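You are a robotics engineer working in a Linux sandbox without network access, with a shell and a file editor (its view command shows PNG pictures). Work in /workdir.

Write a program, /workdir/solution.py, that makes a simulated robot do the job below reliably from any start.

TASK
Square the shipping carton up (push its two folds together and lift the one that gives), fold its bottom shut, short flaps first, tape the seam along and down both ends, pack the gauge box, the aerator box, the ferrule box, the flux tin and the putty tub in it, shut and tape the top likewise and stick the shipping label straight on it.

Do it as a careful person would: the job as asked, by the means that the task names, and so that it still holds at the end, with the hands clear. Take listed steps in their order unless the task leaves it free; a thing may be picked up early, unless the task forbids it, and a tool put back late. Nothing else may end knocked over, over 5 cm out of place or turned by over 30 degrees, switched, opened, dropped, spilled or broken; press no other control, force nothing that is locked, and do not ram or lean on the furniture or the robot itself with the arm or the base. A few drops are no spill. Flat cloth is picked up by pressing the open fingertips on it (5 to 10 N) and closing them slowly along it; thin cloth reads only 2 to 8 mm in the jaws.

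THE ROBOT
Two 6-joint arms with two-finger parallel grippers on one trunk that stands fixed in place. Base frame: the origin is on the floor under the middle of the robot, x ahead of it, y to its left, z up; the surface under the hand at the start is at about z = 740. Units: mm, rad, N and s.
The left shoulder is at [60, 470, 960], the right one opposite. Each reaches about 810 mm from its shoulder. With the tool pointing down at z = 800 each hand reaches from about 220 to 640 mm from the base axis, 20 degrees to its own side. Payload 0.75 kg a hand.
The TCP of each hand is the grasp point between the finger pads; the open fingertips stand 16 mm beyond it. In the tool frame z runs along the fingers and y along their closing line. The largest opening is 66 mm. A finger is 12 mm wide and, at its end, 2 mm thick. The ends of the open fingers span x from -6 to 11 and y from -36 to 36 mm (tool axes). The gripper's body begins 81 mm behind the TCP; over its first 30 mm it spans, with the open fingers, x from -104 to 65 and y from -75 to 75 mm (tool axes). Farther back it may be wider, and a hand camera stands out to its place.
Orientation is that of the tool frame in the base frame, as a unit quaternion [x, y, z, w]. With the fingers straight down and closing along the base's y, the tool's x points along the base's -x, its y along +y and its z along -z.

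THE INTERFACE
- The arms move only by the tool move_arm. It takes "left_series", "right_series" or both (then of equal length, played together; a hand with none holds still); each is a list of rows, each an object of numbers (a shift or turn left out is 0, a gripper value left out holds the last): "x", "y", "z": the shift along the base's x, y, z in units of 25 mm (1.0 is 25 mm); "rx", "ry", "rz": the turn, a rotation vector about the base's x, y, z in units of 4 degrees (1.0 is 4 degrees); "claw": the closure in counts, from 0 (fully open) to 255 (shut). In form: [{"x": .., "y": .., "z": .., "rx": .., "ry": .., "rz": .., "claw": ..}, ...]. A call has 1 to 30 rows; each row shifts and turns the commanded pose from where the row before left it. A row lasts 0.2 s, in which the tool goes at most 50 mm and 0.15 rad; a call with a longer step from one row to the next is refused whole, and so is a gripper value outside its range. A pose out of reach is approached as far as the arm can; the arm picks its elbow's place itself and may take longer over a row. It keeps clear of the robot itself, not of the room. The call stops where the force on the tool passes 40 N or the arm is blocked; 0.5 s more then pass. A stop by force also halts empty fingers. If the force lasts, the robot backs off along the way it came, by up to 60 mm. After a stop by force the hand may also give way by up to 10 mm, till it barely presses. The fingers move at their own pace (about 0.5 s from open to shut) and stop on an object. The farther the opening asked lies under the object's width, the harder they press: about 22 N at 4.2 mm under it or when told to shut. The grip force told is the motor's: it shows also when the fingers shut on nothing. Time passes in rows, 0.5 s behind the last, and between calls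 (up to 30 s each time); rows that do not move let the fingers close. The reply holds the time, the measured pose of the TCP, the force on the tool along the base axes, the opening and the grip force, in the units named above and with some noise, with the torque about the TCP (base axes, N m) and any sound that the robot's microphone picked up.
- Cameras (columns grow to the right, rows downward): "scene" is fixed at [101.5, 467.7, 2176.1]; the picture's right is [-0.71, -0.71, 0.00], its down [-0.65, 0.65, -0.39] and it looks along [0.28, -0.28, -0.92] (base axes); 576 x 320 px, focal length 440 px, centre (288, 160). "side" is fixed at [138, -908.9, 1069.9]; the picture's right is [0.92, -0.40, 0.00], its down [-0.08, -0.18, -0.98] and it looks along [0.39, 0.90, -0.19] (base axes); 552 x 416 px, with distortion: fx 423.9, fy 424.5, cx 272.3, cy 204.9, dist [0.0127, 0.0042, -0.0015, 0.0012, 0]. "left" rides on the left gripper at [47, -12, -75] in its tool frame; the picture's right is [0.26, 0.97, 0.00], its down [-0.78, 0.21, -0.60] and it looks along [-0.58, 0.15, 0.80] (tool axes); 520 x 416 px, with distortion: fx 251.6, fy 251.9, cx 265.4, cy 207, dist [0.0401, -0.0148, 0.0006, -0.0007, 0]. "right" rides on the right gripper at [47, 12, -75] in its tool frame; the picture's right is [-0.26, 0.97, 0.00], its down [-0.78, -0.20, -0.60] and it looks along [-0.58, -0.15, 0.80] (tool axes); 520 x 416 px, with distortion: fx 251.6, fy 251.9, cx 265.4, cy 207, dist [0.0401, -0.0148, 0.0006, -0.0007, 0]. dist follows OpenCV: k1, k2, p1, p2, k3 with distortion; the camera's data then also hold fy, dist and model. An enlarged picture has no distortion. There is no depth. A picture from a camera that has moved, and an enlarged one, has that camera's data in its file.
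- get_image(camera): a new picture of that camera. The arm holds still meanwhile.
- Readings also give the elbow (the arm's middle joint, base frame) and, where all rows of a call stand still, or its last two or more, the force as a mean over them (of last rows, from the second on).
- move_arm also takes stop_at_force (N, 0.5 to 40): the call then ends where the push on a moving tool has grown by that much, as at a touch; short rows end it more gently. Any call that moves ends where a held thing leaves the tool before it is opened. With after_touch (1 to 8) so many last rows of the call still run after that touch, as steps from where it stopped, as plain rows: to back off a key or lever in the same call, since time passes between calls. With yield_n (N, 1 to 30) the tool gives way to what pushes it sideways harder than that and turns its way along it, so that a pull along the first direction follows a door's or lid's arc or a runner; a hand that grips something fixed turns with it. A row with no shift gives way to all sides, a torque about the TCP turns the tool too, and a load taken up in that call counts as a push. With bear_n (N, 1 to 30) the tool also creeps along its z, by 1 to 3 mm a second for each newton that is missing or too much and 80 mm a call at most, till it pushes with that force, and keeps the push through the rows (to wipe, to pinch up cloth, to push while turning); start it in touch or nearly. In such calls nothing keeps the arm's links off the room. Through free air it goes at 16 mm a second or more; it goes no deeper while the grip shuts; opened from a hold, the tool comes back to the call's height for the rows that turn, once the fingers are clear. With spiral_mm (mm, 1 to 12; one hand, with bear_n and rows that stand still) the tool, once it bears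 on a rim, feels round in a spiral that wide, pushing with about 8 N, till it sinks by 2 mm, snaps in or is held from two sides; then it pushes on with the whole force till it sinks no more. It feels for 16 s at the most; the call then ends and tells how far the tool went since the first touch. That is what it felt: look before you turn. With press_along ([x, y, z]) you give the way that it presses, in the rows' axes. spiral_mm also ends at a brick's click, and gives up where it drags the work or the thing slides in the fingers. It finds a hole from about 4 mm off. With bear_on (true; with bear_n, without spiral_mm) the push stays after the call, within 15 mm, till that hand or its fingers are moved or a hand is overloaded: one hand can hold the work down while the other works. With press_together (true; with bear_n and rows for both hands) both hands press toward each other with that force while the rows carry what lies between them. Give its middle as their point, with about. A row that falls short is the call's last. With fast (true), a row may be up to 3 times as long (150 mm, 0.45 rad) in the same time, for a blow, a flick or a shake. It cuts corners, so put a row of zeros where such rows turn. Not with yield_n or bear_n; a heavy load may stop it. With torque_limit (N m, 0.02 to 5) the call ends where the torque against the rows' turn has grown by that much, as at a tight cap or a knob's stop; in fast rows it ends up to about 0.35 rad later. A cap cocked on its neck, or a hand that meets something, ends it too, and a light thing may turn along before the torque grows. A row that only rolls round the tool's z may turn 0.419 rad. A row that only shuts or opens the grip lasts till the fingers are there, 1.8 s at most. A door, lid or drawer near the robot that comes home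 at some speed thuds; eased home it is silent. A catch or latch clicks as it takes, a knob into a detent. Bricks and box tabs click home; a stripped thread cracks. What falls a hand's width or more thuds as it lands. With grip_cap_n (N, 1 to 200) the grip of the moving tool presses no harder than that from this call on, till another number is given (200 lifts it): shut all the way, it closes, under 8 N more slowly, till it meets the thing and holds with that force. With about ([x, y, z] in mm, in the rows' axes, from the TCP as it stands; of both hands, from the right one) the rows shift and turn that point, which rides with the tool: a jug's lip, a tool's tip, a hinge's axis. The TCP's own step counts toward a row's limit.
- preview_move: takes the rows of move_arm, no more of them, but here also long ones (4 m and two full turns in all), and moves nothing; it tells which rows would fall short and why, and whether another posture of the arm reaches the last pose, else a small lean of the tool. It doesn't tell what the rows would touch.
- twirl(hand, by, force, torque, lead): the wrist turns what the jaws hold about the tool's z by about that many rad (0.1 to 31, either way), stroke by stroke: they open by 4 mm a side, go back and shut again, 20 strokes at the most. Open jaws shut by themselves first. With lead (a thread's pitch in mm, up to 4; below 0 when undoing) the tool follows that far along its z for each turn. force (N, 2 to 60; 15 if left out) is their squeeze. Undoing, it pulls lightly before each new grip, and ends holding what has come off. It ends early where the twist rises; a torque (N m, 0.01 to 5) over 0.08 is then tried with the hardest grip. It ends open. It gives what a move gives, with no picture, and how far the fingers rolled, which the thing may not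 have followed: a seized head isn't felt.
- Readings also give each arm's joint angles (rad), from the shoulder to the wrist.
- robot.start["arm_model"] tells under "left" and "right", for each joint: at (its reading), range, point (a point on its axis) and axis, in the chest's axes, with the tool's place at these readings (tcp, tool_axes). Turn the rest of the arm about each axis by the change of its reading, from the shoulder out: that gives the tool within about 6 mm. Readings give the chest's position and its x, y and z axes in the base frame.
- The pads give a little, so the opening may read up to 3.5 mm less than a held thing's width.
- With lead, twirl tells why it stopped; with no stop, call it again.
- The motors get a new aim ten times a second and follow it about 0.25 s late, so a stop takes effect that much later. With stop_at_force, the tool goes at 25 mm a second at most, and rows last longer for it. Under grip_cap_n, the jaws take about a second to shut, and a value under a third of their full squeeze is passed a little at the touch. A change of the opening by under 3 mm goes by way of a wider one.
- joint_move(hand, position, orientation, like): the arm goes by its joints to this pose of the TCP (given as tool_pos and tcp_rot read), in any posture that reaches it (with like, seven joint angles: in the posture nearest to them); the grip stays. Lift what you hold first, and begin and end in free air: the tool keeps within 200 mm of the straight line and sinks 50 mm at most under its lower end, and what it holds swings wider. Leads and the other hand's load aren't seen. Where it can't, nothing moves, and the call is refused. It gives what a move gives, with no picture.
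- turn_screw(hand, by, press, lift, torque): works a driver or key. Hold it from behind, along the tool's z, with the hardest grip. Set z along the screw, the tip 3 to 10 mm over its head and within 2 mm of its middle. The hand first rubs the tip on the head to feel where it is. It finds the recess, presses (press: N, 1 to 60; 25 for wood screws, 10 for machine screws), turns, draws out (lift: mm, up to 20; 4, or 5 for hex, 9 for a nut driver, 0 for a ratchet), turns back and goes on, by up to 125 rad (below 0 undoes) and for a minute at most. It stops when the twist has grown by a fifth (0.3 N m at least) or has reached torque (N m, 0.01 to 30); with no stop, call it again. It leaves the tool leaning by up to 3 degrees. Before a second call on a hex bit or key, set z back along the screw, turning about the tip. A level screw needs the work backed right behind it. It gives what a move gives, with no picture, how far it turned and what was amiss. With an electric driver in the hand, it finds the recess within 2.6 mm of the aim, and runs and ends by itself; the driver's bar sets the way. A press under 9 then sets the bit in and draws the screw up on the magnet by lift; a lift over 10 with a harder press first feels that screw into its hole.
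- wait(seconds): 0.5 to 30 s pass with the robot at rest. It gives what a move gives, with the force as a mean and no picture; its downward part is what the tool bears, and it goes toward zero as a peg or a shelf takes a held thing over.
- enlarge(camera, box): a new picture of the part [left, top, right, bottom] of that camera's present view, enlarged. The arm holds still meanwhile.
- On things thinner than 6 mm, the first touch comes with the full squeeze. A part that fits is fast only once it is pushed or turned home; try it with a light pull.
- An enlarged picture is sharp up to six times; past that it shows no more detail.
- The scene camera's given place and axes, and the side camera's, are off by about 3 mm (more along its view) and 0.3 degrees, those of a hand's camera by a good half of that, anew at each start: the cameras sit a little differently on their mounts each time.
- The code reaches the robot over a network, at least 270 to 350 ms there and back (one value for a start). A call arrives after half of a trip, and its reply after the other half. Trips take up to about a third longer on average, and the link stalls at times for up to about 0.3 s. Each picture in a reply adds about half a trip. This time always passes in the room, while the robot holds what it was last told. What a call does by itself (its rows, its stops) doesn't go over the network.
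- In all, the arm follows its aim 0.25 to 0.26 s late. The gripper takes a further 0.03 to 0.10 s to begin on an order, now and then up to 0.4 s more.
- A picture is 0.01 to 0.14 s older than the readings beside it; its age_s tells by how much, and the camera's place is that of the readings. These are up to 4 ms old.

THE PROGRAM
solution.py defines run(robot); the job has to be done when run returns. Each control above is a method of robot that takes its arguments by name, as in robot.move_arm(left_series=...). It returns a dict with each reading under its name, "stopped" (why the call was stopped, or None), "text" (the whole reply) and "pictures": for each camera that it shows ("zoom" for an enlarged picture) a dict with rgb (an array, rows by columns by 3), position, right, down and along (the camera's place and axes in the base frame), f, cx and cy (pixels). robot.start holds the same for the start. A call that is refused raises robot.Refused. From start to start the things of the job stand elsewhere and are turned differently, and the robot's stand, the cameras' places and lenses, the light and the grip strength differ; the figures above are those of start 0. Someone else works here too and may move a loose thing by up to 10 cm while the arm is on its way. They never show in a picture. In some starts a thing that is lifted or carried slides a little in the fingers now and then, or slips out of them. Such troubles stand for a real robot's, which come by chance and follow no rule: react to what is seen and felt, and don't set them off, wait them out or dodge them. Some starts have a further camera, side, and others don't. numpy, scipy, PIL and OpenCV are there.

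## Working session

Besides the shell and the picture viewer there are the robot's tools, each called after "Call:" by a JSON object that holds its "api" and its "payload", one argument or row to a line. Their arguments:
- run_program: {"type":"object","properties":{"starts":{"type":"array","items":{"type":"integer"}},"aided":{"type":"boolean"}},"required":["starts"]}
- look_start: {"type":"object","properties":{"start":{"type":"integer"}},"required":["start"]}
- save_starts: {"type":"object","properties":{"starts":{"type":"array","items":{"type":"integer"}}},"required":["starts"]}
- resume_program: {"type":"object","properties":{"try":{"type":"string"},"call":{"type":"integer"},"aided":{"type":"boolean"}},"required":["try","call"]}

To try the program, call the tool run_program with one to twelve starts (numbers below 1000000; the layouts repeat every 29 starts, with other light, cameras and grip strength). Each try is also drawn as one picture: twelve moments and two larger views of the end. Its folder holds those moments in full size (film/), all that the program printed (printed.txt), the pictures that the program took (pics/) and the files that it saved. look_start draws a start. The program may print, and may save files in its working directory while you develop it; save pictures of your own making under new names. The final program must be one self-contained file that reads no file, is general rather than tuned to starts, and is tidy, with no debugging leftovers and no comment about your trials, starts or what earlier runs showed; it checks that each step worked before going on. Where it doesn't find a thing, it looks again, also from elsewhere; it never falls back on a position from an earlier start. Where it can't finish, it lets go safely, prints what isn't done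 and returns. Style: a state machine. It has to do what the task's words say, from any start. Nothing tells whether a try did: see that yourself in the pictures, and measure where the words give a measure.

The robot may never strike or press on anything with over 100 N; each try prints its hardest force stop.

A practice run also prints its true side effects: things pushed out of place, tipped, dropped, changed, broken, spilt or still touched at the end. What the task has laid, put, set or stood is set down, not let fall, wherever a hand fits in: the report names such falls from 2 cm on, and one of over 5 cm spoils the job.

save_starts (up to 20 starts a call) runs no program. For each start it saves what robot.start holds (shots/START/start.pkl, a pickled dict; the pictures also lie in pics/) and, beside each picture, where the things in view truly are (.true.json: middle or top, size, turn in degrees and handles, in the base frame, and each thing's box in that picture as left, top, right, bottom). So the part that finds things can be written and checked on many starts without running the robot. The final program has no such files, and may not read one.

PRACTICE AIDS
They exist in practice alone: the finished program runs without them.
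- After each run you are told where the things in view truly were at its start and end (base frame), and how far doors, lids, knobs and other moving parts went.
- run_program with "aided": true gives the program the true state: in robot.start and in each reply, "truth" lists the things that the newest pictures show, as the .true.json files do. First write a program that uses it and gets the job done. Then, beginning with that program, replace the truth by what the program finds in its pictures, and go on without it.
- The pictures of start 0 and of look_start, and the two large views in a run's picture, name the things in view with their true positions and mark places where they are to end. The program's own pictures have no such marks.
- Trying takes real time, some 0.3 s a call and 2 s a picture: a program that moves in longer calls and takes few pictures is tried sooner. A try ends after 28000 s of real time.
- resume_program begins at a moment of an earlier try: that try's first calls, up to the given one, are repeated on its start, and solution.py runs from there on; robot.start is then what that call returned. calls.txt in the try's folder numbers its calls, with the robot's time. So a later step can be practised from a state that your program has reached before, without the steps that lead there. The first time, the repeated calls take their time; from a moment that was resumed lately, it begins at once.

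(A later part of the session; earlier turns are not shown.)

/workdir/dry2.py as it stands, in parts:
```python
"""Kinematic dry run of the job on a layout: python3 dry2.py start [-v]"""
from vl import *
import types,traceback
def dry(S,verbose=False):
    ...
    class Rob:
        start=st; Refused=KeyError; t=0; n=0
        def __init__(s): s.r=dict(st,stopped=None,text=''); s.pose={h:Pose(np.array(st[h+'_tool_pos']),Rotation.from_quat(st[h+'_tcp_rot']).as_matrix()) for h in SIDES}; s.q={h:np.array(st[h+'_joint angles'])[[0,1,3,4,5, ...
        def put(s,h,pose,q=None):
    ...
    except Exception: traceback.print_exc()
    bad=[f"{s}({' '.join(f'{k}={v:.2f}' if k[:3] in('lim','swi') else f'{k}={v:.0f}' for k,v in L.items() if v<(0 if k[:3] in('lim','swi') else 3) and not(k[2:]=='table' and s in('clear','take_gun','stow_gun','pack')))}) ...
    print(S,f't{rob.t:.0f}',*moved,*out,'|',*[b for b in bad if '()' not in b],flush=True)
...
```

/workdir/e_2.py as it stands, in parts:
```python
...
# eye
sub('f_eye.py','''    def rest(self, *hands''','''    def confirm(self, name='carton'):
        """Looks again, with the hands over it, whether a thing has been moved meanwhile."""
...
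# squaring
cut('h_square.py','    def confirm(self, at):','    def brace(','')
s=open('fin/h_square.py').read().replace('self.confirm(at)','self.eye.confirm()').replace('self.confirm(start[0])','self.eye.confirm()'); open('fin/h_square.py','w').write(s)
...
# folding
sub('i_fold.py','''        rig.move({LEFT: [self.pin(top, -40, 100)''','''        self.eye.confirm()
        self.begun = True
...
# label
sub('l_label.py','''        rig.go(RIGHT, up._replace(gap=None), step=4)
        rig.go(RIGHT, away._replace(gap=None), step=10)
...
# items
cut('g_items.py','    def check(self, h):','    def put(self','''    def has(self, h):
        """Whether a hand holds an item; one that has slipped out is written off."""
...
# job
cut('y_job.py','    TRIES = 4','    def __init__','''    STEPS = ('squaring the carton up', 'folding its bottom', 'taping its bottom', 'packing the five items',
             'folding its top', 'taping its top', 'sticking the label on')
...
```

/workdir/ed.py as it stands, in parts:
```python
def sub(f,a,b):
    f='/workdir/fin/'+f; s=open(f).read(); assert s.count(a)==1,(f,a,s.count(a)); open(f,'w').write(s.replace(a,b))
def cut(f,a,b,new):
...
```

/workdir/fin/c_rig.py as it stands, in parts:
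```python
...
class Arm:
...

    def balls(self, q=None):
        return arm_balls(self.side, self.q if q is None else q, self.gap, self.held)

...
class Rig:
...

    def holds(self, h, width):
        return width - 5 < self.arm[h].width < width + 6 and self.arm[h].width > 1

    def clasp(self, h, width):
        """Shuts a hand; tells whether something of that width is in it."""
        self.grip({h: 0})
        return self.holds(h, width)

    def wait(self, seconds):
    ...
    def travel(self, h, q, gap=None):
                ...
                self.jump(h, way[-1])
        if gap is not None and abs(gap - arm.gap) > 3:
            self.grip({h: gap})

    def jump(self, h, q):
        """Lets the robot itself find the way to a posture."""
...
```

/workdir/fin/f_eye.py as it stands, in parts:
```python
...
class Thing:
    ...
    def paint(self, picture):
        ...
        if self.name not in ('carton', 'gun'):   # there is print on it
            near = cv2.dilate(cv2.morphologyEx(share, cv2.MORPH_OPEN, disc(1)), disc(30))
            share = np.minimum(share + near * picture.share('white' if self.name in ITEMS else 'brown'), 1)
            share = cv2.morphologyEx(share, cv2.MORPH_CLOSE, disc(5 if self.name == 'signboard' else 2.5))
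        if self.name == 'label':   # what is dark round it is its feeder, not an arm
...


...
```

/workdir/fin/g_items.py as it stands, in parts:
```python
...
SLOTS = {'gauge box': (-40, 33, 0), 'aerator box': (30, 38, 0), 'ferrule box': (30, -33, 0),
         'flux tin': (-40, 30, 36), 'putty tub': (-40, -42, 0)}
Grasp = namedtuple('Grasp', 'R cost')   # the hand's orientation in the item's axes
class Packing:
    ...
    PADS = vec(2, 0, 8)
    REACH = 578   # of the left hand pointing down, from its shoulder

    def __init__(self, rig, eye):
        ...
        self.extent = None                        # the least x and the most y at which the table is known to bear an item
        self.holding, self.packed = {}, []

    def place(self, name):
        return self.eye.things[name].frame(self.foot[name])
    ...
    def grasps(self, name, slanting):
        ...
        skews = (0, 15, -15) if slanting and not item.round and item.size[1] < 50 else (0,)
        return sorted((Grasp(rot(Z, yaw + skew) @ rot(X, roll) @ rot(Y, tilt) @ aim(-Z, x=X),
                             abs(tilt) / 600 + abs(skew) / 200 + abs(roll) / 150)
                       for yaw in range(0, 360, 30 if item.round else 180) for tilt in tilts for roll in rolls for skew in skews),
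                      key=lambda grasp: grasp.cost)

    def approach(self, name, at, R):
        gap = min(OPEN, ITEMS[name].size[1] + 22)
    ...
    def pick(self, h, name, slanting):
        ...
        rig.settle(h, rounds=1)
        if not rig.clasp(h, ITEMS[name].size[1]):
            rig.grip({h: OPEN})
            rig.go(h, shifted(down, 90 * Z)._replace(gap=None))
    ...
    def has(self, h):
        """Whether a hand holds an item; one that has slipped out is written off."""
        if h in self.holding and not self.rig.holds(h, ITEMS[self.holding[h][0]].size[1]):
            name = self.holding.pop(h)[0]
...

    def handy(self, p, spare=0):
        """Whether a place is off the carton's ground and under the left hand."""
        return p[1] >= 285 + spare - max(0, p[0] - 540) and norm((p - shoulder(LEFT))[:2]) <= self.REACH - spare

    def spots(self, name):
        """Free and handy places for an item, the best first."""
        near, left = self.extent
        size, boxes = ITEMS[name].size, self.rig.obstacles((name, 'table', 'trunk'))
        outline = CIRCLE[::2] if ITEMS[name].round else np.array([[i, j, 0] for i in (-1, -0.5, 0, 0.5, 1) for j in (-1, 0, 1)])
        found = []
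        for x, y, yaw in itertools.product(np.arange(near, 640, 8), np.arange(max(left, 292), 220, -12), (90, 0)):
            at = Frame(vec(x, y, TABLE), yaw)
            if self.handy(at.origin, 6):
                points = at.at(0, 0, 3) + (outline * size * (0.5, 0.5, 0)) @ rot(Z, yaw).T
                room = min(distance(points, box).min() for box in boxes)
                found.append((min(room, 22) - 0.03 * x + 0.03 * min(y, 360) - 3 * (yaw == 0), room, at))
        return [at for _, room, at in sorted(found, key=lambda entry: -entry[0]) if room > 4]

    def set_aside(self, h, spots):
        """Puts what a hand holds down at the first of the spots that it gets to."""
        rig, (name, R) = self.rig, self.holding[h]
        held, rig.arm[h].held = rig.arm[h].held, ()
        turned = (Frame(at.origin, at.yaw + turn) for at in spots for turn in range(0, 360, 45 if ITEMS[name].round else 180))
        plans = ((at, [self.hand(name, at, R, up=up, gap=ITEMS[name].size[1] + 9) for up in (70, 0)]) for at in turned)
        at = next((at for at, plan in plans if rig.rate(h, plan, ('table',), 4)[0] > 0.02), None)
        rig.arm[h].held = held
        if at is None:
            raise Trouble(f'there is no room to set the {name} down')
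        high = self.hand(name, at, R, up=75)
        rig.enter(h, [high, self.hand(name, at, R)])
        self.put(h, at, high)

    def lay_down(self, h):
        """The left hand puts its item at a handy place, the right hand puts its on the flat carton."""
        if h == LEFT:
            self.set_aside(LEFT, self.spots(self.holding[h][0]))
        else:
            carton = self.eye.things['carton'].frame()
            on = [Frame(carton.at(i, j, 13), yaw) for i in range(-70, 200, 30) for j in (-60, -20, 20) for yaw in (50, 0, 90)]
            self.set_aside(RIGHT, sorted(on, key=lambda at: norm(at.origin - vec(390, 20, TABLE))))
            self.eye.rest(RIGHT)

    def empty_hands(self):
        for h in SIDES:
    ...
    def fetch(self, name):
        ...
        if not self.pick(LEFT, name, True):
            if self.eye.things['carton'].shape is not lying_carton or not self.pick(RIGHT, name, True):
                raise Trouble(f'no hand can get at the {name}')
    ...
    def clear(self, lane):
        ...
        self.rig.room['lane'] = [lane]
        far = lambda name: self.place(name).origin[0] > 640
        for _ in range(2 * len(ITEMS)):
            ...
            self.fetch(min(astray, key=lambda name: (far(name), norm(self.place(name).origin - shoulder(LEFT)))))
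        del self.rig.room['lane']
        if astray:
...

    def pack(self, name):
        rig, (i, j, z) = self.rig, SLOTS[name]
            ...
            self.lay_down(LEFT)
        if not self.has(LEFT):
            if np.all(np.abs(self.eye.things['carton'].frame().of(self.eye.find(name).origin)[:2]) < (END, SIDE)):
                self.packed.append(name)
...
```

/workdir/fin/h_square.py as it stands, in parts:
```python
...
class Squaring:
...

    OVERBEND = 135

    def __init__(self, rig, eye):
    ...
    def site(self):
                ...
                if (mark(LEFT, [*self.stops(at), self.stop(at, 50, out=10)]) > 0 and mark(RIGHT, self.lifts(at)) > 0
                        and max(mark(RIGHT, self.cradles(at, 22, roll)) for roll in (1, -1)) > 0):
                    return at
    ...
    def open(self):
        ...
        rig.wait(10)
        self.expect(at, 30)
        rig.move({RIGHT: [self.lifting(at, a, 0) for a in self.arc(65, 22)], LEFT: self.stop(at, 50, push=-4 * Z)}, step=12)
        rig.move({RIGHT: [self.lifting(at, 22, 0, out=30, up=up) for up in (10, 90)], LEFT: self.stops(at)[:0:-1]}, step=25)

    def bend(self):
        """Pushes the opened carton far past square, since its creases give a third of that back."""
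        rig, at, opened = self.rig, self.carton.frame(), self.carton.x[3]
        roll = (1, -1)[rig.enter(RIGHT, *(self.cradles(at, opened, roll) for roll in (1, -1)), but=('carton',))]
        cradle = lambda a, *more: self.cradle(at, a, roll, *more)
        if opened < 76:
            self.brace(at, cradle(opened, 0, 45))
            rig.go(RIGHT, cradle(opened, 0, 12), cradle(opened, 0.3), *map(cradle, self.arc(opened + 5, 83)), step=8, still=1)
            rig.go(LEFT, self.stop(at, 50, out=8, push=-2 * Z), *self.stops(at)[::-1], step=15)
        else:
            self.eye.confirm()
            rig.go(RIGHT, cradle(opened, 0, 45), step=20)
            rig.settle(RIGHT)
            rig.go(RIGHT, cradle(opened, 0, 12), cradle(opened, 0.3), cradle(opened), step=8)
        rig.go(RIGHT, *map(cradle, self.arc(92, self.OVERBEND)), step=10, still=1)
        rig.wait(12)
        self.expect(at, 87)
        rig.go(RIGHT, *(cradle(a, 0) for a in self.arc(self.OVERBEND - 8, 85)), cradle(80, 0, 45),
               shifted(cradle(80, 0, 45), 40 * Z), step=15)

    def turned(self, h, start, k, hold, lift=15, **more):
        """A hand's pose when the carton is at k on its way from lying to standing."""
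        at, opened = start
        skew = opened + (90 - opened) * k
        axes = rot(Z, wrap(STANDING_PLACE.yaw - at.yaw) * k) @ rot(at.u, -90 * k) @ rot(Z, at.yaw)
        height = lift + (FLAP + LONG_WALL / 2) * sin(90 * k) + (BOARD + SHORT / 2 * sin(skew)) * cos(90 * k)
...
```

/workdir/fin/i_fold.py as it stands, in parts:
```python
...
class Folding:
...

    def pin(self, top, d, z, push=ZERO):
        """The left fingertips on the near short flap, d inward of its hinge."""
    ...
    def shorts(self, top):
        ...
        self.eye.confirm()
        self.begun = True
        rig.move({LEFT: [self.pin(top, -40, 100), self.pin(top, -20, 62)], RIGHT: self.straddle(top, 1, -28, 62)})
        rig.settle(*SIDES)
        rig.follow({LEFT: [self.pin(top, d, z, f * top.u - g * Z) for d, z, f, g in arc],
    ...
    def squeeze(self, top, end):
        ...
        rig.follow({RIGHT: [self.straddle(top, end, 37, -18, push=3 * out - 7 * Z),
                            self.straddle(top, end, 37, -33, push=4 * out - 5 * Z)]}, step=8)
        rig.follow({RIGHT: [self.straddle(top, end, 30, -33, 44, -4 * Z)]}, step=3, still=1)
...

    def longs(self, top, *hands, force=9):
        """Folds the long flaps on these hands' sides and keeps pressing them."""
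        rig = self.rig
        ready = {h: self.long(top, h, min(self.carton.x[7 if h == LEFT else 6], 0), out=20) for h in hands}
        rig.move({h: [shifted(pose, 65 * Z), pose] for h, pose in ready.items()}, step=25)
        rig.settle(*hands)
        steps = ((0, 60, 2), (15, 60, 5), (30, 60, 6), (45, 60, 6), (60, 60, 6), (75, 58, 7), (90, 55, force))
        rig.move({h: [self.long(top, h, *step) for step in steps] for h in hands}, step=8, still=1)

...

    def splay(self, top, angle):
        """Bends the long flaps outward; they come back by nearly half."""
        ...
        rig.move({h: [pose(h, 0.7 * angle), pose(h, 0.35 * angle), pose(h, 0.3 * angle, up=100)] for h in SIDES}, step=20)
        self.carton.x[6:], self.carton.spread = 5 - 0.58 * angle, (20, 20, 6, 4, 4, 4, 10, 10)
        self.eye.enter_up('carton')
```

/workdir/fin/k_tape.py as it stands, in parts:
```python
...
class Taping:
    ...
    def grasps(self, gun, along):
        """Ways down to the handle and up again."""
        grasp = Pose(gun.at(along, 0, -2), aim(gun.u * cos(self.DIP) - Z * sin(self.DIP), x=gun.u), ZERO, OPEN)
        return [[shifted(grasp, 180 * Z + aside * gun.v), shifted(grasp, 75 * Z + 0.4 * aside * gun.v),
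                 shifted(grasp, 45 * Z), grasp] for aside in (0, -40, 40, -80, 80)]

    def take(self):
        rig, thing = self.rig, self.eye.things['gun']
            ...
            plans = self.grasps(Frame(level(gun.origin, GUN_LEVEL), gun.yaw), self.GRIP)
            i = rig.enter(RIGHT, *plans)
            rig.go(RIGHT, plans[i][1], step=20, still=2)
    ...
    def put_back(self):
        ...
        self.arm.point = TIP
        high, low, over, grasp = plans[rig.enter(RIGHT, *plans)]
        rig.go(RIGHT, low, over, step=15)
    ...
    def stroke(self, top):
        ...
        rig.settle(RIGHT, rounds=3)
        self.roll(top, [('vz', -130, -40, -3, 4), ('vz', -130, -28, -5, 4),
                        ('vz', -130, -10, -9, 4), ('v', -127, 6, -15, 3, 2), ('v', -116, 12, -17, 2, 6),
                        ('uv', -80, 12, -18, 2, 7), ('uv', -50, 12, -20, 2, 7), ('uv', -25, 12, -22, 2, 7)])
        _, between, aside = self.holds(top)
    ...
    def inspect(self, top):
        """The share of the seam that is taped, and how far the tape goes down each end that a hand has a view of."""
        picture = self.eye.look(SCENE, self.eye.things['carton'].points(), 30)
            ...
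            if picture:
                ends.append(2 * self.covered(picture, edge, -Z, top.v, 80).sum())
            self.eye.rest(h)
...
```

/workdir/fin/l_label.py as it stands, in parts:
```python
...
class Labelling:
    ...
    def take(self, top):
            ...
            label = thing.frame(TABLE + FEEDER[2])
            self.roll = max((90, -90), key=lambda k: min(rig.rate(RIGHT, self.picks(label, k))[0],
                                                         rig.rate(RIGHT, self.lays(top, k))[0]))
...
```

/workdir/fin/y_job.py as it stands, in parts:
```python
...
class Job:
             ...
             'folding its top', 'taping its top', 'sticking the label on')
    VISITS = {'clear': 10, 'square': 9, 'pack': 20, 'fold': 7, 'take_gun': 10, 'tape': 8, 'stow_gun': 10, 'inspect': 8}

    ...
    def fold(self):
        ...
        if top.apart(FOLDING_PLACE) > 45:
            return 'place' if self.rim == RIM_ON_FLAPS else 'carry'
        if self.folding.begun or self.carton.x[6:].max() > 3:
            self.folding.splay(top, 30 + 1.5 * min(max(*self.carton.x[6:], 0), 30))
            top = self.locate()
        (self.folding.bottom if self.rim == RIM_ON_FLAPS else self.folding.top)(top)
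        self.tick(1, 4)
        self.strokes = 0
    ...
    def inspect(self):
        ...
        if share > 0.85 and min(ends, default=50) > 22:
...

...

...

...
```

```bash
cd /workdir; cp -r fin fin_060; cat > e_3.py <<'E'
from ed import *
sub('b_kin.py', "upright((0, 0, 410), 0, (310, 1200, 820))", "upright((0, 0, 420), 0, (350, 1200, 840))")
sub('c_rig.py', '''    def holds(self, h, width):
        return width - 5 < self.arm[h].width < width + 6 and self.arm[h].width > 1

    def clasp(self, h, width):
        """Shuts a hand; tells whether something of that width is in it."""
        self.grip({h: 0})
        return self.holds(h, width)
''', '''    def holds(self, h, width, leeway=6):
        return max(width - leeway, 1) < self.arm[h].width < min(width + leeway, OPEN - 3)

    def clasp(self, h, width, leeway=6):
        """Shuts a hand; tells whether something of that width is in it."""
        self.grip({h: 0})
        return self.holds(h, width, leeway)
''')
sub('c_rig.py', '''        if gap is not None and abs(gap - arm.gap) > 3:
            self.grip({h: gap})

    def jump''', '''        if norm(arm.miss()) > 8:
            arm.reckon()
        if gap is not None and abs(gap - arm.gap) > 3:
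            self.grip({h: gap})

    def jump''')
sub('c_rig.py', '''    def balls(self, q=None):''', '''    def reckon(self):
        """A free hand that rests far from its aim shows that a stop has left the commanded pose elsewhere than thought."""
        now = self.pose()
        self.told = Pose(self.told.p + now.p - self.goal.p, now.R @ self.goal.R.T @ self.told.R)

    def balls(self, q=None):''')
# cradle
cut('h_square.py', '''    def bend(self):''', '''    def turned(''', '''    def bend(self):
        """Pushes the opened carton far past square, since its creases give a third of that back."""
        rig, at, opened = self.rig, self.carton.frame(), self.AJAR if self.carton.x[3] < 28 else self.carton.x[3]
        roll = (1, -1)[rig.enter(RIGHT, *(self.cradles(at, opened, roll) for roll in (1, -1)), but=('carton',))]
        cradle = lambda a, *more: self.cradle(at, a, roll, *more)
        braced = opened < 76
        if braced:
            self.brace(at, cradle(opened, 0, 45))
        else:
            self.eye.confirm()
            rig.go(RIGHT, cradle(opened, 0, 45), step=20)
            rig.settle(RIGHT)
        rig.go(RIGHT, cradle(opened, 0, -2), step=8, still=1)
        rig.grip({RIGHT: cradle(opened).gap})
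        rig.go(RIGHT, *map(cradle, self.arc(opened, max(opened, 83))), step=8, still=1)
        if braced:
            rig.go(LEFT, self.stop(at, 50, out=8, push=-2 * Z), *self.stops(at)[::-1], step=15)
        rig.go(RIGHT, *map(cradle, self.arc(92, self.OVERBEND)), step=10, still=1)
        rig.wait(12)
        self.expect(at, 87)
        rig.nudge(RIGHT, max(0, -8 - rig.arm[RIGHT].miss()[2]) * Z)
        rig.go(RIGHT, *(cradle(a, 0) for a in self.arc(self.OVERBEND - 8, 85)), cradle(80, 0, 45),
               shifted(cradle(80, 0, 45), 40 * Z), step=15)

''')
sub('h_square.py', "    OVERBEND = 135\n", "    AJAR, OVERBEND = 20, 135   # the angle that it rests at once opened, and the one that it is then bent to\n")
sub('h_square.py', "        self.expect(at, 30)\n", "        self.expect(at, self.AJAR)\n")
sub('h_square.py', "self.cradles(at, 22, roll)", "self.cradles(at, self.AJAR, roll)")
# folding
cut('i_fold.py', '''    def __init__''', '''    def pin(''', '''    # What the four flaps may rest at on the way.
    STAGES = ((0, 0, 0, 0), (60, 95, 0, 0), (90, 90, 25, 25), (90, 90, -25, -25), (80, 85, 54, 54))

    def __init__(self, rig, eye):
        self.rig, self.eye, self.carton = rig, eye, eye.things['carton']
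        self.begun = False   # whether flaps may be half folded

    def expect(self, first, *bends):
        """Takes down how the flaps from the first on should rest now."""
        self.carton.x[4 + first:4 + first + len(bends)] = bends
        self.carton.spread, self.carton.others = (20, 20, 6, 4, 12, 12, 7, 7), [(90, *stage) for stage in self.STAGES]
        self.eye.enter_up('carton')

''')
sub('i_fold.py', '''        self.begun = True
''', '''        self.begun = True
        self.expect(0, 60, 95)
''')
sub('i_fold.py', '''push=4 * out - 5 * Z)]}, step=8)''', '''push=4 * out - 5 * Z)]}, limit=24, step=8)''')
cut('i_fold.py', '''        rig.move({h: [self.long(top, h, *step) for step in steps]''', '''    def splay(''', '''        for part in (steps[:4], steps[4:]):
            rig.move({h: [self.long(top, h, *step) for step in part] for h in hands}, step=8, still=1)
            if max(norm(rig.arm[h].miss()) for h in hands) > 27:
                raise Trouble('something is in the way of the long flaps')

    def finish(self, top):
        rig = self.rig
        rig.wait(12)
        rig.move({h: [self.long(top, h, 70, force=3), self.long(top, h, 45), self.long(top, h, 35),
                      shifted(self.long(top, h, 35), 60 * Z)] for h in SIDES}, step=12)
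        self.begun = False
        self.expect(0, *self.STAGES[-1])

    def bottom(self, top, locate):
        """The empty carton is light, so both short flaps are set for good and the long ones pushed against each other."""
        rig = self.rig
        self.shorts(top)
        self.unpin(top)
        top = locate()
        rig.enter(RIGHT, [self.straddle(top, -1, 37, 125), self.straddle(top, -1, 37, -33)])
        self.eye.confirm()
        rig.go(RIGHT, self.straddle(top, -1, 37, 45))
        rig.settle(RIGHT)
        self.squeeze(top, -1)
        self.expect(0, 92)
        top = locate()
        for h in SIDES:
            rig.enter(h, [shifted(self.ready(top, h), 65 * Z), self.ready(top, h), self.long(top, h, 90)])
        self.eye.confirm()
        self.longs(top, *SIDES)
        self.finish(top)

    def top(self, top):
        """The items are under the near short flap, so it is held down till one long flap lies over it."""
        self.shorts(top)
        self.longs(top, RIGHT, force=16)
        self.unpin(top)
        self.longs(top, LEFT)
        self.finish(top)

''')
sub('i_fold.py', '''    def longs(self, top, *hands, force=9):
        """Folds the long flaps on these hands' sides and keeps pressing them."""
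        rig = self.rig
        ready = {h: self.long(top, h, min(self.carton.x[7 if h == LEFT else 6], 0), out=20) for h in hands}
        rig.move({h: [shifted(pose, 65 * Z), pose] for h, pose in ready.items()}, step=25)
''', '''    def ready(self, top, h):
        return self.long(top, h, min(self.carton.x[7 if h == LEFT else 6], 0), out=20)

    def longs(self, top, *hands, force=9):
        """Folds the long flaps on these hands' sides and keeps pressing them."""
        rig = self.rig
        rig.move({h: [shifted(self.ready(top, h), 65 * Z), self.ready(top, h)] for h in hands}, step=25)
''')
sub('i_fold.py', '''        self.carton.x[6:], self.carton.spread = 5 - 0.58 * angle, (20, 20, 6, 4, 4, 4, 10, 10)
        self.eye.enter_up('carton')
''', '''        self.expect(2, *[5 - 0.58 * angle] * 2)
''')
sub('y_job.py', '''            return 'place' if self.rim == RIM_ON_FLAPS else 'carry'
''', '''            return 'place' if self.rim == RIM_ON_FLAPS and not self.folding.begun else 'carry'
''')
sub('y_job.py', '''        (self.folding.bottom if self.rim == RIM_ON_FLAPS else self.folding.top)(top)
''', '''        if self.rim == RIM_ON_FLAPS:
            self.folding.bottom(top, self.locate)
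        else:
            self.folding.top(top)
''')
sub('y_job.py', '''        self.carton.x[4:], self.carton.others = 90, ((self.carton.x[3], 80, 85, 54, 54),)
''', '''        self.folding.expect(0, 90, 90, 90, 90)
''')
sub('y_job.py', "min(ends, default=50) > 22", "min(ends, default=40) >= 30")
sub('y_job.py', "'fold': 7,", "'fold': 9, 'carry': 8,")
sub('y_job.py', '''                self.taping.has_gun(), [self.packing.has(h) for h in SIDES]
                self.attempt(self.rig.back_off)
''', '''                self.attempt(self.recover)
''')
sub('y_job.py', '''    def withdraw(self):''', '''    def recover(self):
        """Writes off what has left the fingers and draws the hands back."""
        self.taping.has_gun()
        for h in SIDES:
            self.packing.has(h)
        self.rig.back_off()

    def withdraw(self):''')
# tape
sub('k_tape.py', '''        self.roll(top, [('vz', -130, -40, -3, 4), ('vz', -130, -28, -5, 4),
                        ('vz', -130, -10, -9, 4), ('v', -127, 6, -15, 3, 2), ('v', -116, 12, -17, 2, 6),
''', '''        self.roll(top, [('vz', -130, -40, -3, 4), ('vz', -130, -28, -5, 4), ('vz', -130, -10, -9, 4),
                        ('vz', -129, 6, -14, 3), ('v', -121, 13, -16, 2, 1), ('v', -104, 12, -17, 2, 5),
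''')
sub('k_tape.py', "self.covered(picture, edge, -Z, top.v, 80)", "self.covered(picture, edge, -Z, top.v, 40)")
sub('k_tape.py', "and how far the tape goes down each end that a hand has a view of.", "and how much of the first 40 mm down each end that a hand has a view of.")
# label
sub('f_eye.py', '''            near = cv2.dilate(cv2.morphologyEx(share, cv2.MORPH_OPEN, disc(1)), disc(30))
            share = np.minimum(share + near * picture.share('white' if self.name in ITEMS else 'brown'), 1)
''', '''            if self.name != 'label':
                near = cv2.dilate(cv2.morphologyEx(share, cv2.MORPH_OPEN, disc(1)), disc(30))
                share = np.minimum(share + near * picture.share('white' if self.name in ITEMS else 'brown'), 1)
''')
# items
sub('g_items.py', '''        self.holding, self.packed = {}, []
''', '''        self.holding, self.packed = {}, []
        self.failed = []                          # items with the grasps that missed them
''')
sub('g_items.py', '''                             abs(tilt) / 600 + abs(skew) / 200 + abs(roll) / 150)
                       for yaw in range(0, 360, 30 if item.round else 180) for tilt in tilts for roll in rolls for skew in skews),
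                      key=lambda grasp: grasp.cost)
''', '''                             abs(tilt) / 600 + abs(skew) / 200 + abs(roll) / 150)
                       for yaw in range(0, 360, 30 if item.round else 180) for tilt in tilts for roll in rolls for skew in skews),
                      key=lambda grasp: grasp.cost)
''')
cut('g_items.py', '''        return sorted((Grasp(''', '''    def approach''', '''        found = []
        for yaw, tilt, roll, skew in itertools.product(range(0, 360, 30 if item.round else 180), tilts, rolls, skews):
            R = rot(Z, yaw + skew) @ rot(X, roll) @ rot(Y, tilt) @ aim(-Z, x=X)
            misses = sum(other == name and angle(R, tried) < 5 for other, tried in self.failed)
            found.append(Grasp(R, abs(tilt) / 600 + abs(skew) / 200 + abs(roll) / 150 + 0.1 * max(misses - 1, 0)))
        return sorted(found, key=lambda grasp: grasp.cost)

''')
sub('g_items.py', '''        if not rig.clasp(h, ITEMS[name].size[1]):
''', '''        if rig.arm[h].miss()[2] < -10 or not rig.clasp(h, ITEMS[name].size[1], self.LEEWAY):
            self.failed.append((name, R))
''')
sub('g_items.py', "ITEMS[self.holding[h][0]].size[1]):", "ITEMS[self.holding[h][0]].size[1], self.LEEWAY):")
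sub('g_items.py', "    REACH = 578   #", "    LEEWAY = 14   # of the jaws' opening on an item, which may lie askew in them\n    REACH = 578   #")
cut('g_items.py', '''    def handy(''', '''    def empty_hands''', '''    def handy(self, p, spare=0):
        """Whether a place is under the left hand and, till the carton stands, off the ground that it needs."""
        aside = p[1] >= 285 + spare - max(0, p[0] - 540) or not self.flat()
        return aside and norm((p - shoulder(LEFT))[:2]) <= self.REACH - spare

    def flat(self):
        return self.eye.things['carton'].shape is lying_carton

    def spots(self, name):
        """Free and handy places for an item, the best first."""
        near, left = self.extent
        size, boxes = ITEMS[name].size, self.rig.obstacles((name, 'table', 'trunk'))
        outline = CIRCLE[::2] if ITEMS[name].round else np.array([[i, j, 0] for i in (-1, -0.5, 0, 0.5, 1) for j in (-1, 0, 1)])
        found = []
        for x, y, yaw in itertools.product(np.arange(near, 640, 8), np.arange(max(left, 292), 190, -12), (90, 0)):
            at = Frame(vec(x, y, TABLE), yaw)
            if self.handy(at.origin, 6):
                points = at.at(0, 0, 3) + (outline * size * (0.5, 0.5, 0)) @ rot(Z, yaw).T
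                room = min(distance(points, box).min() for box in boxes)
                found.append((min(room, 22) - 0.03 * x + 0.03 * min(y, 360) - 3 * (yaw == 0), room, at))
        return [at for _, room, at in sorted(found, key=lambda entry: -entry[0]) if room > 4]

    def relays(self, h):
        """Places on the flat carton, from which the left hand can take an item anew."""
        carton, best = self.eye.things['carton'].frame(), vec(390, 20 if h == RIGHT else 150, TABLE)
        on = [Frame(carton.at(i, j, 13), yaw) for i in range(-70, 200, 30) for j in (-60, -20, 20) for yaw in (50, 0, 90)]
        return sorted(on, key=lambda at: norm(at.origin - best))

    def lay_down(self, h):
        """Puts what a hand holds at a handy place; else on the flat carton, or back where it was."""
        rig, (name, R) = self.rig, self.holding[h]
        spots = (self.spots(name) if h == LEFT else []) + (self.relays(h) if self.flat() and self.foot[name] == TABLE else [])
        held, rig.arm[h].held = rig.arm[h].held, ()
        turned = (Frame(at.origin, at.yaw + turn) for at in spots for turn in range(0, 360, 45 if ITEMS[name].round else 180))
        plans = ((at, [self.hand(name, at, R, up=up, gap=ITEMS[name].size[1] + 9) for up in (70, 0)]) for at in turned)
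        at = next((at for at, plan in plans if rig.rate(h, plan, ('table',), 4)[0] > 0.02), self.place(name))
        rig.arm[h].held = held
        high = self.hand(name, at, R, up=75)
        rig.travel(h, rig.rate(h, [high, self.hand(name, at, R)])[1])
        self.put(h, at, high)
        if h == RIGHT:
            self.eye.rest(RIGHT)

''')
sub('g_items.py', "if self.eye.things['carton'].shape is not lying_carton or not self.pick(RIGHT, name, True):", "if not self.flat() or not self.pick(RIGHT, name, True):")
E
python3 e_3.py; ./mk2.sh exp/full.py && (python3 dry2.py 0 1 2 3 4 5 6 7 8 9 10 11 12 13 14 > dryA.txt 2>&1 & python3 dry2.py 15 16 17 18 19 20 21 22 23 24 25 26 27 28 > dryB.txt 2>&1; wait); grep -hv JUMP dryA.txt dryB.txt | cut -c1-420
```

```text
0 t1217 pu[340, 398] fe[476, 470] site[480, 20, -97] neglsquare neglsquare negrturn negrcarry | square(swingl=-0.10) stand(swingl=-0.10) turn(swingr=-0.10) splay(swingr=-0.10) carry(swingr=-0.10) take_label(r:label=-54)
1 t1270 pu[340, 327] ae[412, 327] fe[484, 327] fl[420, 327] site[480, -40, -90] neglsquare neglsquare negrturn negrcarry | square(swingl=-0.10) stand(swingl=-0.10) turn(swingr=-0.10) splay(swingr=-0.10) carry(swingr=-0.10) take_label(r:label=-54)
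2 t232 ga[580, 354] pu[580, 258] fe[434, -67] fe[434, -67] fe[434, -67] fe[434, -67] fe[434, -67] fe[434, -67] fe[434, -67] fe[434, -67] TROUBLE clear: the items do not stay where they are put | clear(liml=-0.09)
3 t1182 ga[305, 344] fe[377, 332] site[452, 60, -105] negrturn negrcarry | take_gun(limr=-0.01) stow_gun(limr=-0.01) turn(swingr=-0.10) splay(swingr=-0.10) carry(swingr=-0.10) take_label(r:label=-54)
4 t1257 ga[468, 418] ae[460, 322] fe[532, 298] site[480, 20, -90] neglsquare neglsquare negrturn negrcarry | square(swingl=-0.10) stand(swingl=-0.10) turn(swingr=-0.10) splay(swingr=-0.10) carry(swingr=-0.10) take_label(r:label=-54)
5 t1296 ae[339, 378] fe[339, 306] pu[523, 378] ga[603, 378] site[480, 20, -90] neglsquare neglsquare negrturn negrcarry | square(swingl=-0.10) stand(swingl=-0.10) turn(swingr=-0.10) splay(swingr=-0.10) carry(swingr=-0.10) take_label(r:label=-54)
6 t1188 fe[351, 419] site[405, 50, -90] negrturn negrcarry | stand(liml=-0.07 limr=-0.16) place(liml=-0.01 limr=-0.13) take_gun(limr=-0.03) stow_gun(limr=-0.03) turn(swingr=-0.10) splay(swingr=-0.10) carry(swingr=-0.10) take_label(r:label=-54)
7 t1228 fe[401, 315] ae[329, 483] neglclear site[480, 50, -90] negrturn negrcarry | clear(swingl=-0.10) square(liml=-0.03) stand(liml=-0.01) turn(swingr=-0.10) splay(swingr=-0.10) carry(swingr=-0.10) take_label(r:label=-54)
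8 t1259 ga[340, 409] fe[340, 313] fl[412, 301] pu[508, 409] site[480, 20, -90] neglsquare neglsquare negrturn negrcarry | square(swingl=-0.10) stand(swingl=-0.10) turn(swingr=-0.10) splay(swingr=-0.10) carry(swingr=-0.10) take_label(r:label=-54)
9 t1256 fe[580, 339] ga[588, 255] fl[436, 291] site[480, -40, -90] neglsquare neglsquare negrturn negrcarry | square(swingl=-0.10) stand(swingl=-0.10) turn(swingr=-0.10) splay(swingr=-0.10) carry(swingr=-0.10) take_label(r:label=-54)
10 t1237 fe[399, 301] ae[551, 385] pu[543, 301] site[480, 20, -90] neglsquare neglsquare negrturn negrcarry | square(swingl=-0.10) stand(swingl=-0.10) turn(swingr=-0.10) splay(swingr=-0.10) carry(swingr=-0.10) take_label(r:label=-54)
11 t1238 ga[520, 366] pu[600, 366] fl[568, 282] site[480, 20, -90] neglsquare neglsquare negrturn negrcarry | square(swingl=-0.10) stand(swingl=-0.10) turn(swingr=-0.10) splay(swingr=-0.10) carry(swingr=-0.10) take_label(r:label=-54)
12 t1244 ga[428, 372] pu[580, 372] fe[564, 288] site[480, -40, -90] neglsquare neglsquare negrturn negrcarry negrtake_label | square(swingl=-0.10) stand(swingl=-0.10) turn(swingr=-0.10) splay(swingr=-0.10) carry(swingr=-0.10) take_label(swingr=-0.10 r:label=-54) lay_label(swingr=-0.10)
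13 t1245 ga[325, 462] fe[325, 366] pu[485, 354] site[480, -40, -97] neglsquare neglsquare negrturn negrcarry | square(swingl=-0.10) stand(swingl=-0.10) turn(swingr=-0.10) splay(swingr=-0.10) carry(swingr=-0.10) take_label(r:label=-54)
14 t1289 fl[340, 387] ae[340, 303] ga[420, 387] fe[412, 291] site[435, -40, -97] neglsquare neglsquare negrturn negrcarry | square(swingl=-0.10) stand(swingl=-0.10) turn(swingr=-0.10) splay(swingr=-0.10) carry(swingr=-0.10) take_label(r:label=-54)
15 t1190 pu[423, 397] fe[415, 313] site[488, -7, -87] neglsquare neglsquare negrturn negrcarry negrtake_label | square(r:gun=2 swingl=-0.10) stand(swingl=-0.10) turn(swingr=-0.10) splay(swingr=-0.10) carry(swingr=-0.10) take_label(swingr=-0.10 r:label=-54) lay_label(swingr=-0.10)
16 t1238 pu[340, 488] fl[340, 404] fe[412, 488] site[480, -40, -97] neglsquare neglsquare negrturn negrcarry | square(swingl=-0.10) stand(swingl=-0.10) turn(swingr=-0.10) splay(swingr=-0.10) carry(swingr=-0.10) take_label(r:label=-54)
17 t1188 fe[383, 397] site[450, 80, -97] negrturn negrcarry | square(r:gun=1) take_gun(limr=-0.04) stow_gun(limr=-0.04) turn(swingr=-0.10) splay(swingr=-0.10) carry(swingr=-0.10) take_label(r:label=-54)
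18 t1209 ga[340, 294] fl[476, 378] site[480, -40, -97] neglsquare neglsquare negrturn negrcarry | square(swingl=-0.10) stand(swingl=-0.10) turn(swingr=-0.10) splay(swingr=-0.10) carry(swingr=-0.10) take_label(r:label=-54)
19 t1257 ga[428, 296] pu[388, 380] fe[588, 380] site[480, -40, -90] neglsquare neglsquare negrturn negrcarry | square(swingl=-0.10) stand(swingl=-0.10) turn(swingr=-0.10) splay(swingr=-0.10) carry(swingr=-0.10) take_label(r:label=-54)
20 t1241 ga[395, 388] pu[387, 292] fe[579, 388] site[480, 20, -90] neglsquare neglsquare negrturn negrcarry | square(swingl=-0.10) stand(swingl=-0.10) turn(swingr=-0.10) splay(swingr=-0.10) carry(swingr=-0.10) take_label(r:label=-54)
21 t1225 ga[300, 392] pu[300, 296] site[480, 20, -90] neglsquare neglsquare negrturn negrcarry negrtake_label | square(swingl=-0.10) stand(swingl=-0.10) turn(swingr=-0.10) splay(swingr=-0.10) carry(swingr=-0.10) take_label(swingr=-0.10 r:label=-54) lay_label(swingr=-0.10)
22 t1260 ga[318, 332] fl[398, 332] pu[502, 464] site[480, 20, -90] neglsquare neglsquare negrturn negrcarry | square(swingl=-0.10) stand(swingl=-0.10) turn(swingr=-0.10) splay(swingr=-0.10) carry(swingr=-0.10) take_label(r:label=-54)
23 t1247 ga[393, 331] pu[473, 343] fe[321, 319] site[450, 20, -97] negrturn negrcarry | square(liml=-0.01) turn(swingr=-0.10) splay(swingr=-0.10) carry(swingr=-0.10) take_label(r:label=-54)
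24 t1298 ga[338, 303] fl[418, 303] ae[490, 303] pu[338, 303] site[480, -40, -90] neglsquare neglsquare negrturn negrcarry negrtake_label | square(swingl=-0.10) stand(swingl=-0.10) turn(swingr=-0.10) splay(swingr=-0.10) carry(swingr=-0.10) take_label(swingr=-0.10 r:label=-54) lay_label(swingr=-0.10)
25 t1248 ga[314, 439] fe[314, 343] site[480, 20, -90] neglsquare neglsquare negrturn negrcarry | square(swingl=-0.10) stand(swingl=-0.10) turn(swingr=-0.10) splay(swingr=-0.10) carry(swingr=-0.10) take_label(r:label=-54)
26 t1200 ga[291, 432] pu[379, 432] site[443, 22, -84] negrturn negrcarry | square(liml=-0.14) stand(liml=-0.11) turn(swingr=-0.10) splay(swingr=-0.10) carry(swingr=-0.10) take_label(r:label=-54)
27 t1242 ae[340, 527] ga[340, 431] fe[340, 335] site[480, 50, -97] negrturn negrcarry | take_gun(limr=-0.01) stow_gun(limr=-0.01) turn(swingr=-0.10) splay(swingr=-0.10) carry(swingr=-0.10) take_label(r:label=-54)
28 t389 fl[282, 514] site[435, 50, -97] TROUBLE take_gun: the right arm has no good way to do the next move |
```

```bash
cd /workdir; cat > t61.py <<'E'
import sys; sys.argv=['x']
from dry2 import *
np.set_printoptions(precision=2)
job=dry(28); rig=job.rig; t=job.taping; gun=job.eye.things['gun'].frame(GUN_LEVEL); print(gun.origin,gun.yaw)
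for plan in t.grasps(gun,40):
    m,q=rig.rate(RIGHT,plan); w=trace(RIGHT,plan,q); print(round(m,2),w[0],w[-1],ease(w))
job=dry(2); p=job.packing
for n in ITEMS: print(n,p.place(n).origin,p.place(n).yaw)
print(p.extent,[(s.origin[:2].tolist(),s.yaw) for s in p.spots('ferrule box')][:10])
E
python3 t61.py | grep -v JUMP
```

```text
28 t389 fl[282, 514] site[435, 50, -97] TROUBLE take_gun: the right arm has no good way to do the next move |
[ 347.15 -423.12  769.  ] 9.948769082914174
-0.24 [ 0.16 -0.37  2.53  0.05  0.25  3.08] [ 0.16  0.39  2.66 -0.02 -0.64  3.14] -0.20370559144483646
-0.6 [-0.04 -0.35  2.51  0.51  0.3   2.48] [0.16 0.39 2.66 3.12 0.64 0.  ] -0.5034128418419982
-0.76 [ 0.36 -0.36  2.52 -0.45  0.28 -2.57] [ 0.16  0.39  2.66 -0.02 -0.64 -3.14] -0.6847342746357916
-0.08 [-0.23 -0.31  2.48  0.77  0.38  2.1 ] [0.16 0.39 2.66 3.12 0.64 0.  ] -0.06816239974417782
-0.13 [ 0.54 -0.32  2.48 -0.74  0.37 -2.16] [ 0.16  0.39  2.66 -3.16  0.64  0.  ] -0.115662091125869
2 t232 ga[580, 354] pu[580, 258] fe[434, -67] fe[434, -67] fe[434, -67] fe[434, -67] fe[434, -67] fe[434, -67] fe[434, -67] fe[434, -67] TROUBLE clear: the items do not stay where they are put | clear(liml=-0.09)
gauge box [580. 354. 740.] 90.0
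aerator box [390. 324. 740.] 160.0
ferrule box [434.   -67.32 753.  ] 180.0
flux tin [497. 313. 740.] -87.0
putty tub [580. 258. 740.] 90.0
(np.float64(340.0), np.float64(354.0)) []
```

```bash
cd /workdir; cat > e_4.py <<'E'
from ed import *
sub('k_tape.py', "for aside in (0, -40, 40, -80, 80)]", "for aside in (0, -40, 40, -80, 80, -130, 130)]")
sub('g_items.py', """         'flux tin': (-40, 30, 36), 'putty tub': (-40, -42, 0)}""", """         'putty tub': (-40, -42, 0), 'flux tin': (-40, 30, 36)}""")
sub('g_items.py', """        self.holding, self.packed = {}, []
""", """        self.verge = 285                          # the y from which on an item is out of the way; less if room is short
        self.holding, self.packed = {}, []
""")
sub('g_items.py', "p[1] >= 285 + spare - max(0, p[0] - 540)", "p[1] >= min(self.verge, 825 - p[0]) + spare")
cut('g_items.py', '''        far = lambda name''', '''        del self.rig.room['lane']''', '''        far = lambda name: self.place(name).origin[0] > 600
        for _ in range(3 * len(ITEMS)):
            astray = [name for name in ITEMS if not self.handy(self.place(name).origin) or self.foot[name] > TABLE
                      or distance(self.eye.things[name].points(), lane).min() < 0]
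            astray = [name for name in astray if not far(name) or self.spots(name)]
            if not astray:
                break
            name = min(astray, key=lambda name: (far(name), norm(self.place(name).origin - shoulder(LEFT))))
            if self.spots(name):
                self.fetch(name)
            else:
                self.verge = max(self.verge - 30, 195)
''')
cut('g_items.py', '''    def pack(self, name):''', '''        if not self.has(LEFT):
            if np.all''', '''    def next_item(self):
        """The one in the hand, else one that the hand gets at from straight above; the one that goes on top comes last."""
        if self.has(LEFT) and self.holding[LEFT][1][2, 2] < -0.99:
            return self.holding[LEFT][0]
        self.empty_hands()
        left = [name for name in SLOTS if name not in self.packed]
        return next((name for name in left[:-1] if self.choose(LEFT, name, False)[0] > 0), left[0])

    def pack(self, name):
        rig, (i, j, z) = self.rig, SLOTS[name]
''')
cut('y_job.py', '''        left = [name for name in SLOTS''', '''    def carry(self)''', '''        if len(self.packing.packed) == len(ITEMS):
            self.tick(3)
            return 'carry'
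        self.packing.pack(self.packing.next_item())
        return 'pack'

''')
E
python3 e_4.py; python3 dry2.py 2 28 | grep -v JUMP | cut -c1-400; sed 's#/workdir/fin/#/workdir/fin_060/#' vl.py > vl60.py; sed 's/from vl import/from vl60 import/' dry2.py > dry60.py; python3 dry60.py 6 26 7 28 | grep -v JUMP | cut -c1-400
```

```text
2 t1238 ga[580, 354] pu[580, 258] fe[340, 354] negrslide site[480, -40, -97] neglsquare neglsquare negrturn negrcarry | slide(limr=-0.01 swingr=-0.10) square(swingl=-0.10) stand(swingl=-0.10) take_gun(r:label=-15) turn(swingr=-0.10) splay(swingr=-0.10) carry(swingr=-0.10) take_label(r:label=-54 r:gun=-10)
28 t389 fl[282, 514] site[435, 50, -97] TROUBLE take_gun: the right arm has no good way to do the next move |
6 t1154 fe[351, 419] site[405, 50, -90] negrturn negrcarry | take_gun(limr=-0.03) stow_gun(limr=-0.03) turn(swingr=-0.10) splay(swingr=-0.10) carry(swingr=-0.10) take_label(r:label=-54)
26 t1173 ga[291, 432] pu[379, 432] site[443, 22, -84] negrturn negrcarry | square(liml=-0.14) stand(liml=-0.11) turn(swingr=-0.10) splay(swingr=-0.10) carry(swingr=-0.10) take_label(r:label=-54)
7 t1194 fe[401, 315] ae[329, 483] neglclear site[480, 50, -90] negrturn negrcarry | clear(swingl=-0.10) square(liml=-0.03) stand(liml=-0.01) turn(swingr=-0.10) splay(swingr=-0.10) carry(swingr=-0.10) take_label(r:label=-54)
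28 t360 fl[282, 514] site[435, 50, -97] TROUBLE take_gun: the right arm has no good way to do the next move |
```

```bash
cd /workdir; cat > e_5.py <<'E'
from ed import *
cut('k_tape.py', '''        """Ways down to the handle and up again."""''', '''    def take(self)''', '''        """Ways down to the handle and up again; some are curved or a little askew, to spare the wrist."""
        R = aim(gun.u * cos(self.DIP) - Z * sin(self.DIP), x=gun.u)
        grasps = [Pose(gun.at(along, 0, -2), rot(Z, askew) @ R, ZERO, OPEN) for askew in (0, 7, -7)]
        return [[shifted(grasp, 180 * Z + aside * gun.v), shifted(grasp, 75 * Z + 0.4 * aside * gun.v),
                 shifted(grasp, 45 * Z), grasp] for grasp in grasps for aside in (0, -40, 40, -80, 80)]

''')
sub('k_tape.py', "i = rig.enter(RIGHT, *plans)", "i = rig.enter(RIGHT, *plans, but=('gun', 'table', 'trunk'), bias=0.01)")
sub('k_tape.py', "plans[rig.enter(RIGHT, *plans)]", "plans[rig.enter(RIGHT, *plans, but=('table', 'trunk'), bias=0.01)]")
sub('l_label.py', "rig.rate(RIGHT, self.picks(label, k))[0]", "rig.rate(RIGHT, self.picks(label, k), ('label',))[0]")
E
python3 e_5.py; sed -i 's/    bad=\[f"{s}({/    out=[o for o in out if o not in("neglsquare","negrturn","negrcarry")]; LOG={s:{k:v for k,v in L.items() if not(k[:3]=="swi" and abs(v+.1)<.01) and not(s=="take_label" and k=="r:label")} for s,L in LOG.items()}\n&/' dry2.py; (python3 dry2.py 0 1 2 3 4 5 6 7 8 9 10 11 12 13 14 > dryA.txt 2>&1 & python3 dry2.py 15 16 17 18 19 20 21 22 23 24 25 26 27 28 > dryB.txt 2>&1; wait); grep -hv JUMP dryA.txt dryB.txt | cut -c1-300
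```

```text
0 t1208 pu[340, 398] fe[476, 470] site[480, 20, -97] | take_gun(r:gun=3)
1 t1273 pu[340, 327] ae[412, 327] fe[484, 327] fl[340, 327] site[480, -40, -90] |
2 t1231 ga[580, 354] pu[580, 258] fe[340, 354] negrslide site[480, -40, -97] | slide(limr=-0.01) take_gun(r:gun=3 r:label=-17) take_label(r:gun=-10)
3 t1186 ga[305, 344] fe[377, 332] site[452, 60, -105] | take_gun(r:gun=3)
4 t1251 ga[468, 418] ae[460, 322] fe[532, 298] site[480, 20, -90] | take_gun(r:gun=3)
5 t1298 ae[339, 378] fe[339, 306] pu[523, 378] ga[603, 378] site[480, 20, -90] |
6 t1194 fe[351, 419] site[405, 50, -90] | stand(liml=-0.07 limr=-0.16) place(liml=-0.01 limr=-0.13) take_gun(r:gun=3)
7 t1219 fe[401, 315] ae[329, 483] neglclear site[480, 50, -90] | square(liml=-0.03) stand(liml=-0.01) take_gun(r:gun=3)
8 t1254 ga[340, 409] fe[340, 313] fl[412, 301] pu[508, 409] site[480, 20, -90] | take_gun(r:gun=3)
9 t1241 fe[580, 339] ga[588, 255] fl[436, 291] site[480, -40, -90] |
10 t1236 fe[399, 301] ae[551, 385] pu[543, 301] site[480, 20, -90] |
11 t1238 ga[520, 366] pu[600, 366] fl[568, 282] site[480, 20, -90] |
12 t1244 ga[428, 372] pu[580, 372] fe[564, 288] site[480, -40, -90] negrtake_label |
13 t1239 ga[325, 462] fe[325, 366] pu[485, 354] site[480, -40, -97] | take_gun(r:gun=3)
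14 t1285 fl[340, 387] ae[340, 303] ga[420, 387] fe[412, 291] site[435, -40, -97] | take_gun(r:gun=3)
15 t1190 pu[423, 397] fe[415, 313] site[488, -7, -87] negrtake_label | square(r:gun=2)
16 t1232 fl[340, 488] fe[340, 404] pu[412, 440] site[480, -40, -97] | take_gun(r:gun=3)
17 t1183 fe[383, 397] site[450, 80, -97] | square(r:gun=1) take_gun(r:gun=3)
18 t1195 ga[340, 294] fl[476, 378] site[480, -40, -97] | take_gun(r:gun=3)
19 t1257 ga[428, 296] pu[388, 380] fe[588, 380] site[480, -40, -90] |
20 t1237 ga[395, 388] pu[387, 292] fe[579, 388] site[480, 20, -90] |
21 t1216 ga[300, 392] pu[300, 296] site[480, 20, -90] negrtake_label | take_gun(r:gun=3)
22 t1256 ga[318, 332] fl[398, 332] pu[502, 464] site[480, 20, -90] | take_gun(r:gun=3)
23 t1245 ga[393, 331] pu[473, 343] fe[321, 319] site[450, 20, -97] | square(liml=-0.01) take_gun(r:gun=3)
24 t1297 ga[338, 303] fl[418, 303] pu[498, 303] ae[338, 303] site[435, -40, -90] negrtake_label |
25 t1248 ga[314, 439] fe[314, 343] site[480, 20, -90] |
26 t1198 ga[291, 432] pu[379, 432] site[443, 22, -84] | square(liml=-0.14) stand(liml=-0.11)
27 t1245 ae[340, 527] ga[340, 431] fe[340, 335] site[480, 50, -97] | take_gun(r:gun=3)
28 t1192 fl[282, 514] site[435, 50, -97] negrtake_label | take_gun(r:gun=3)
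```

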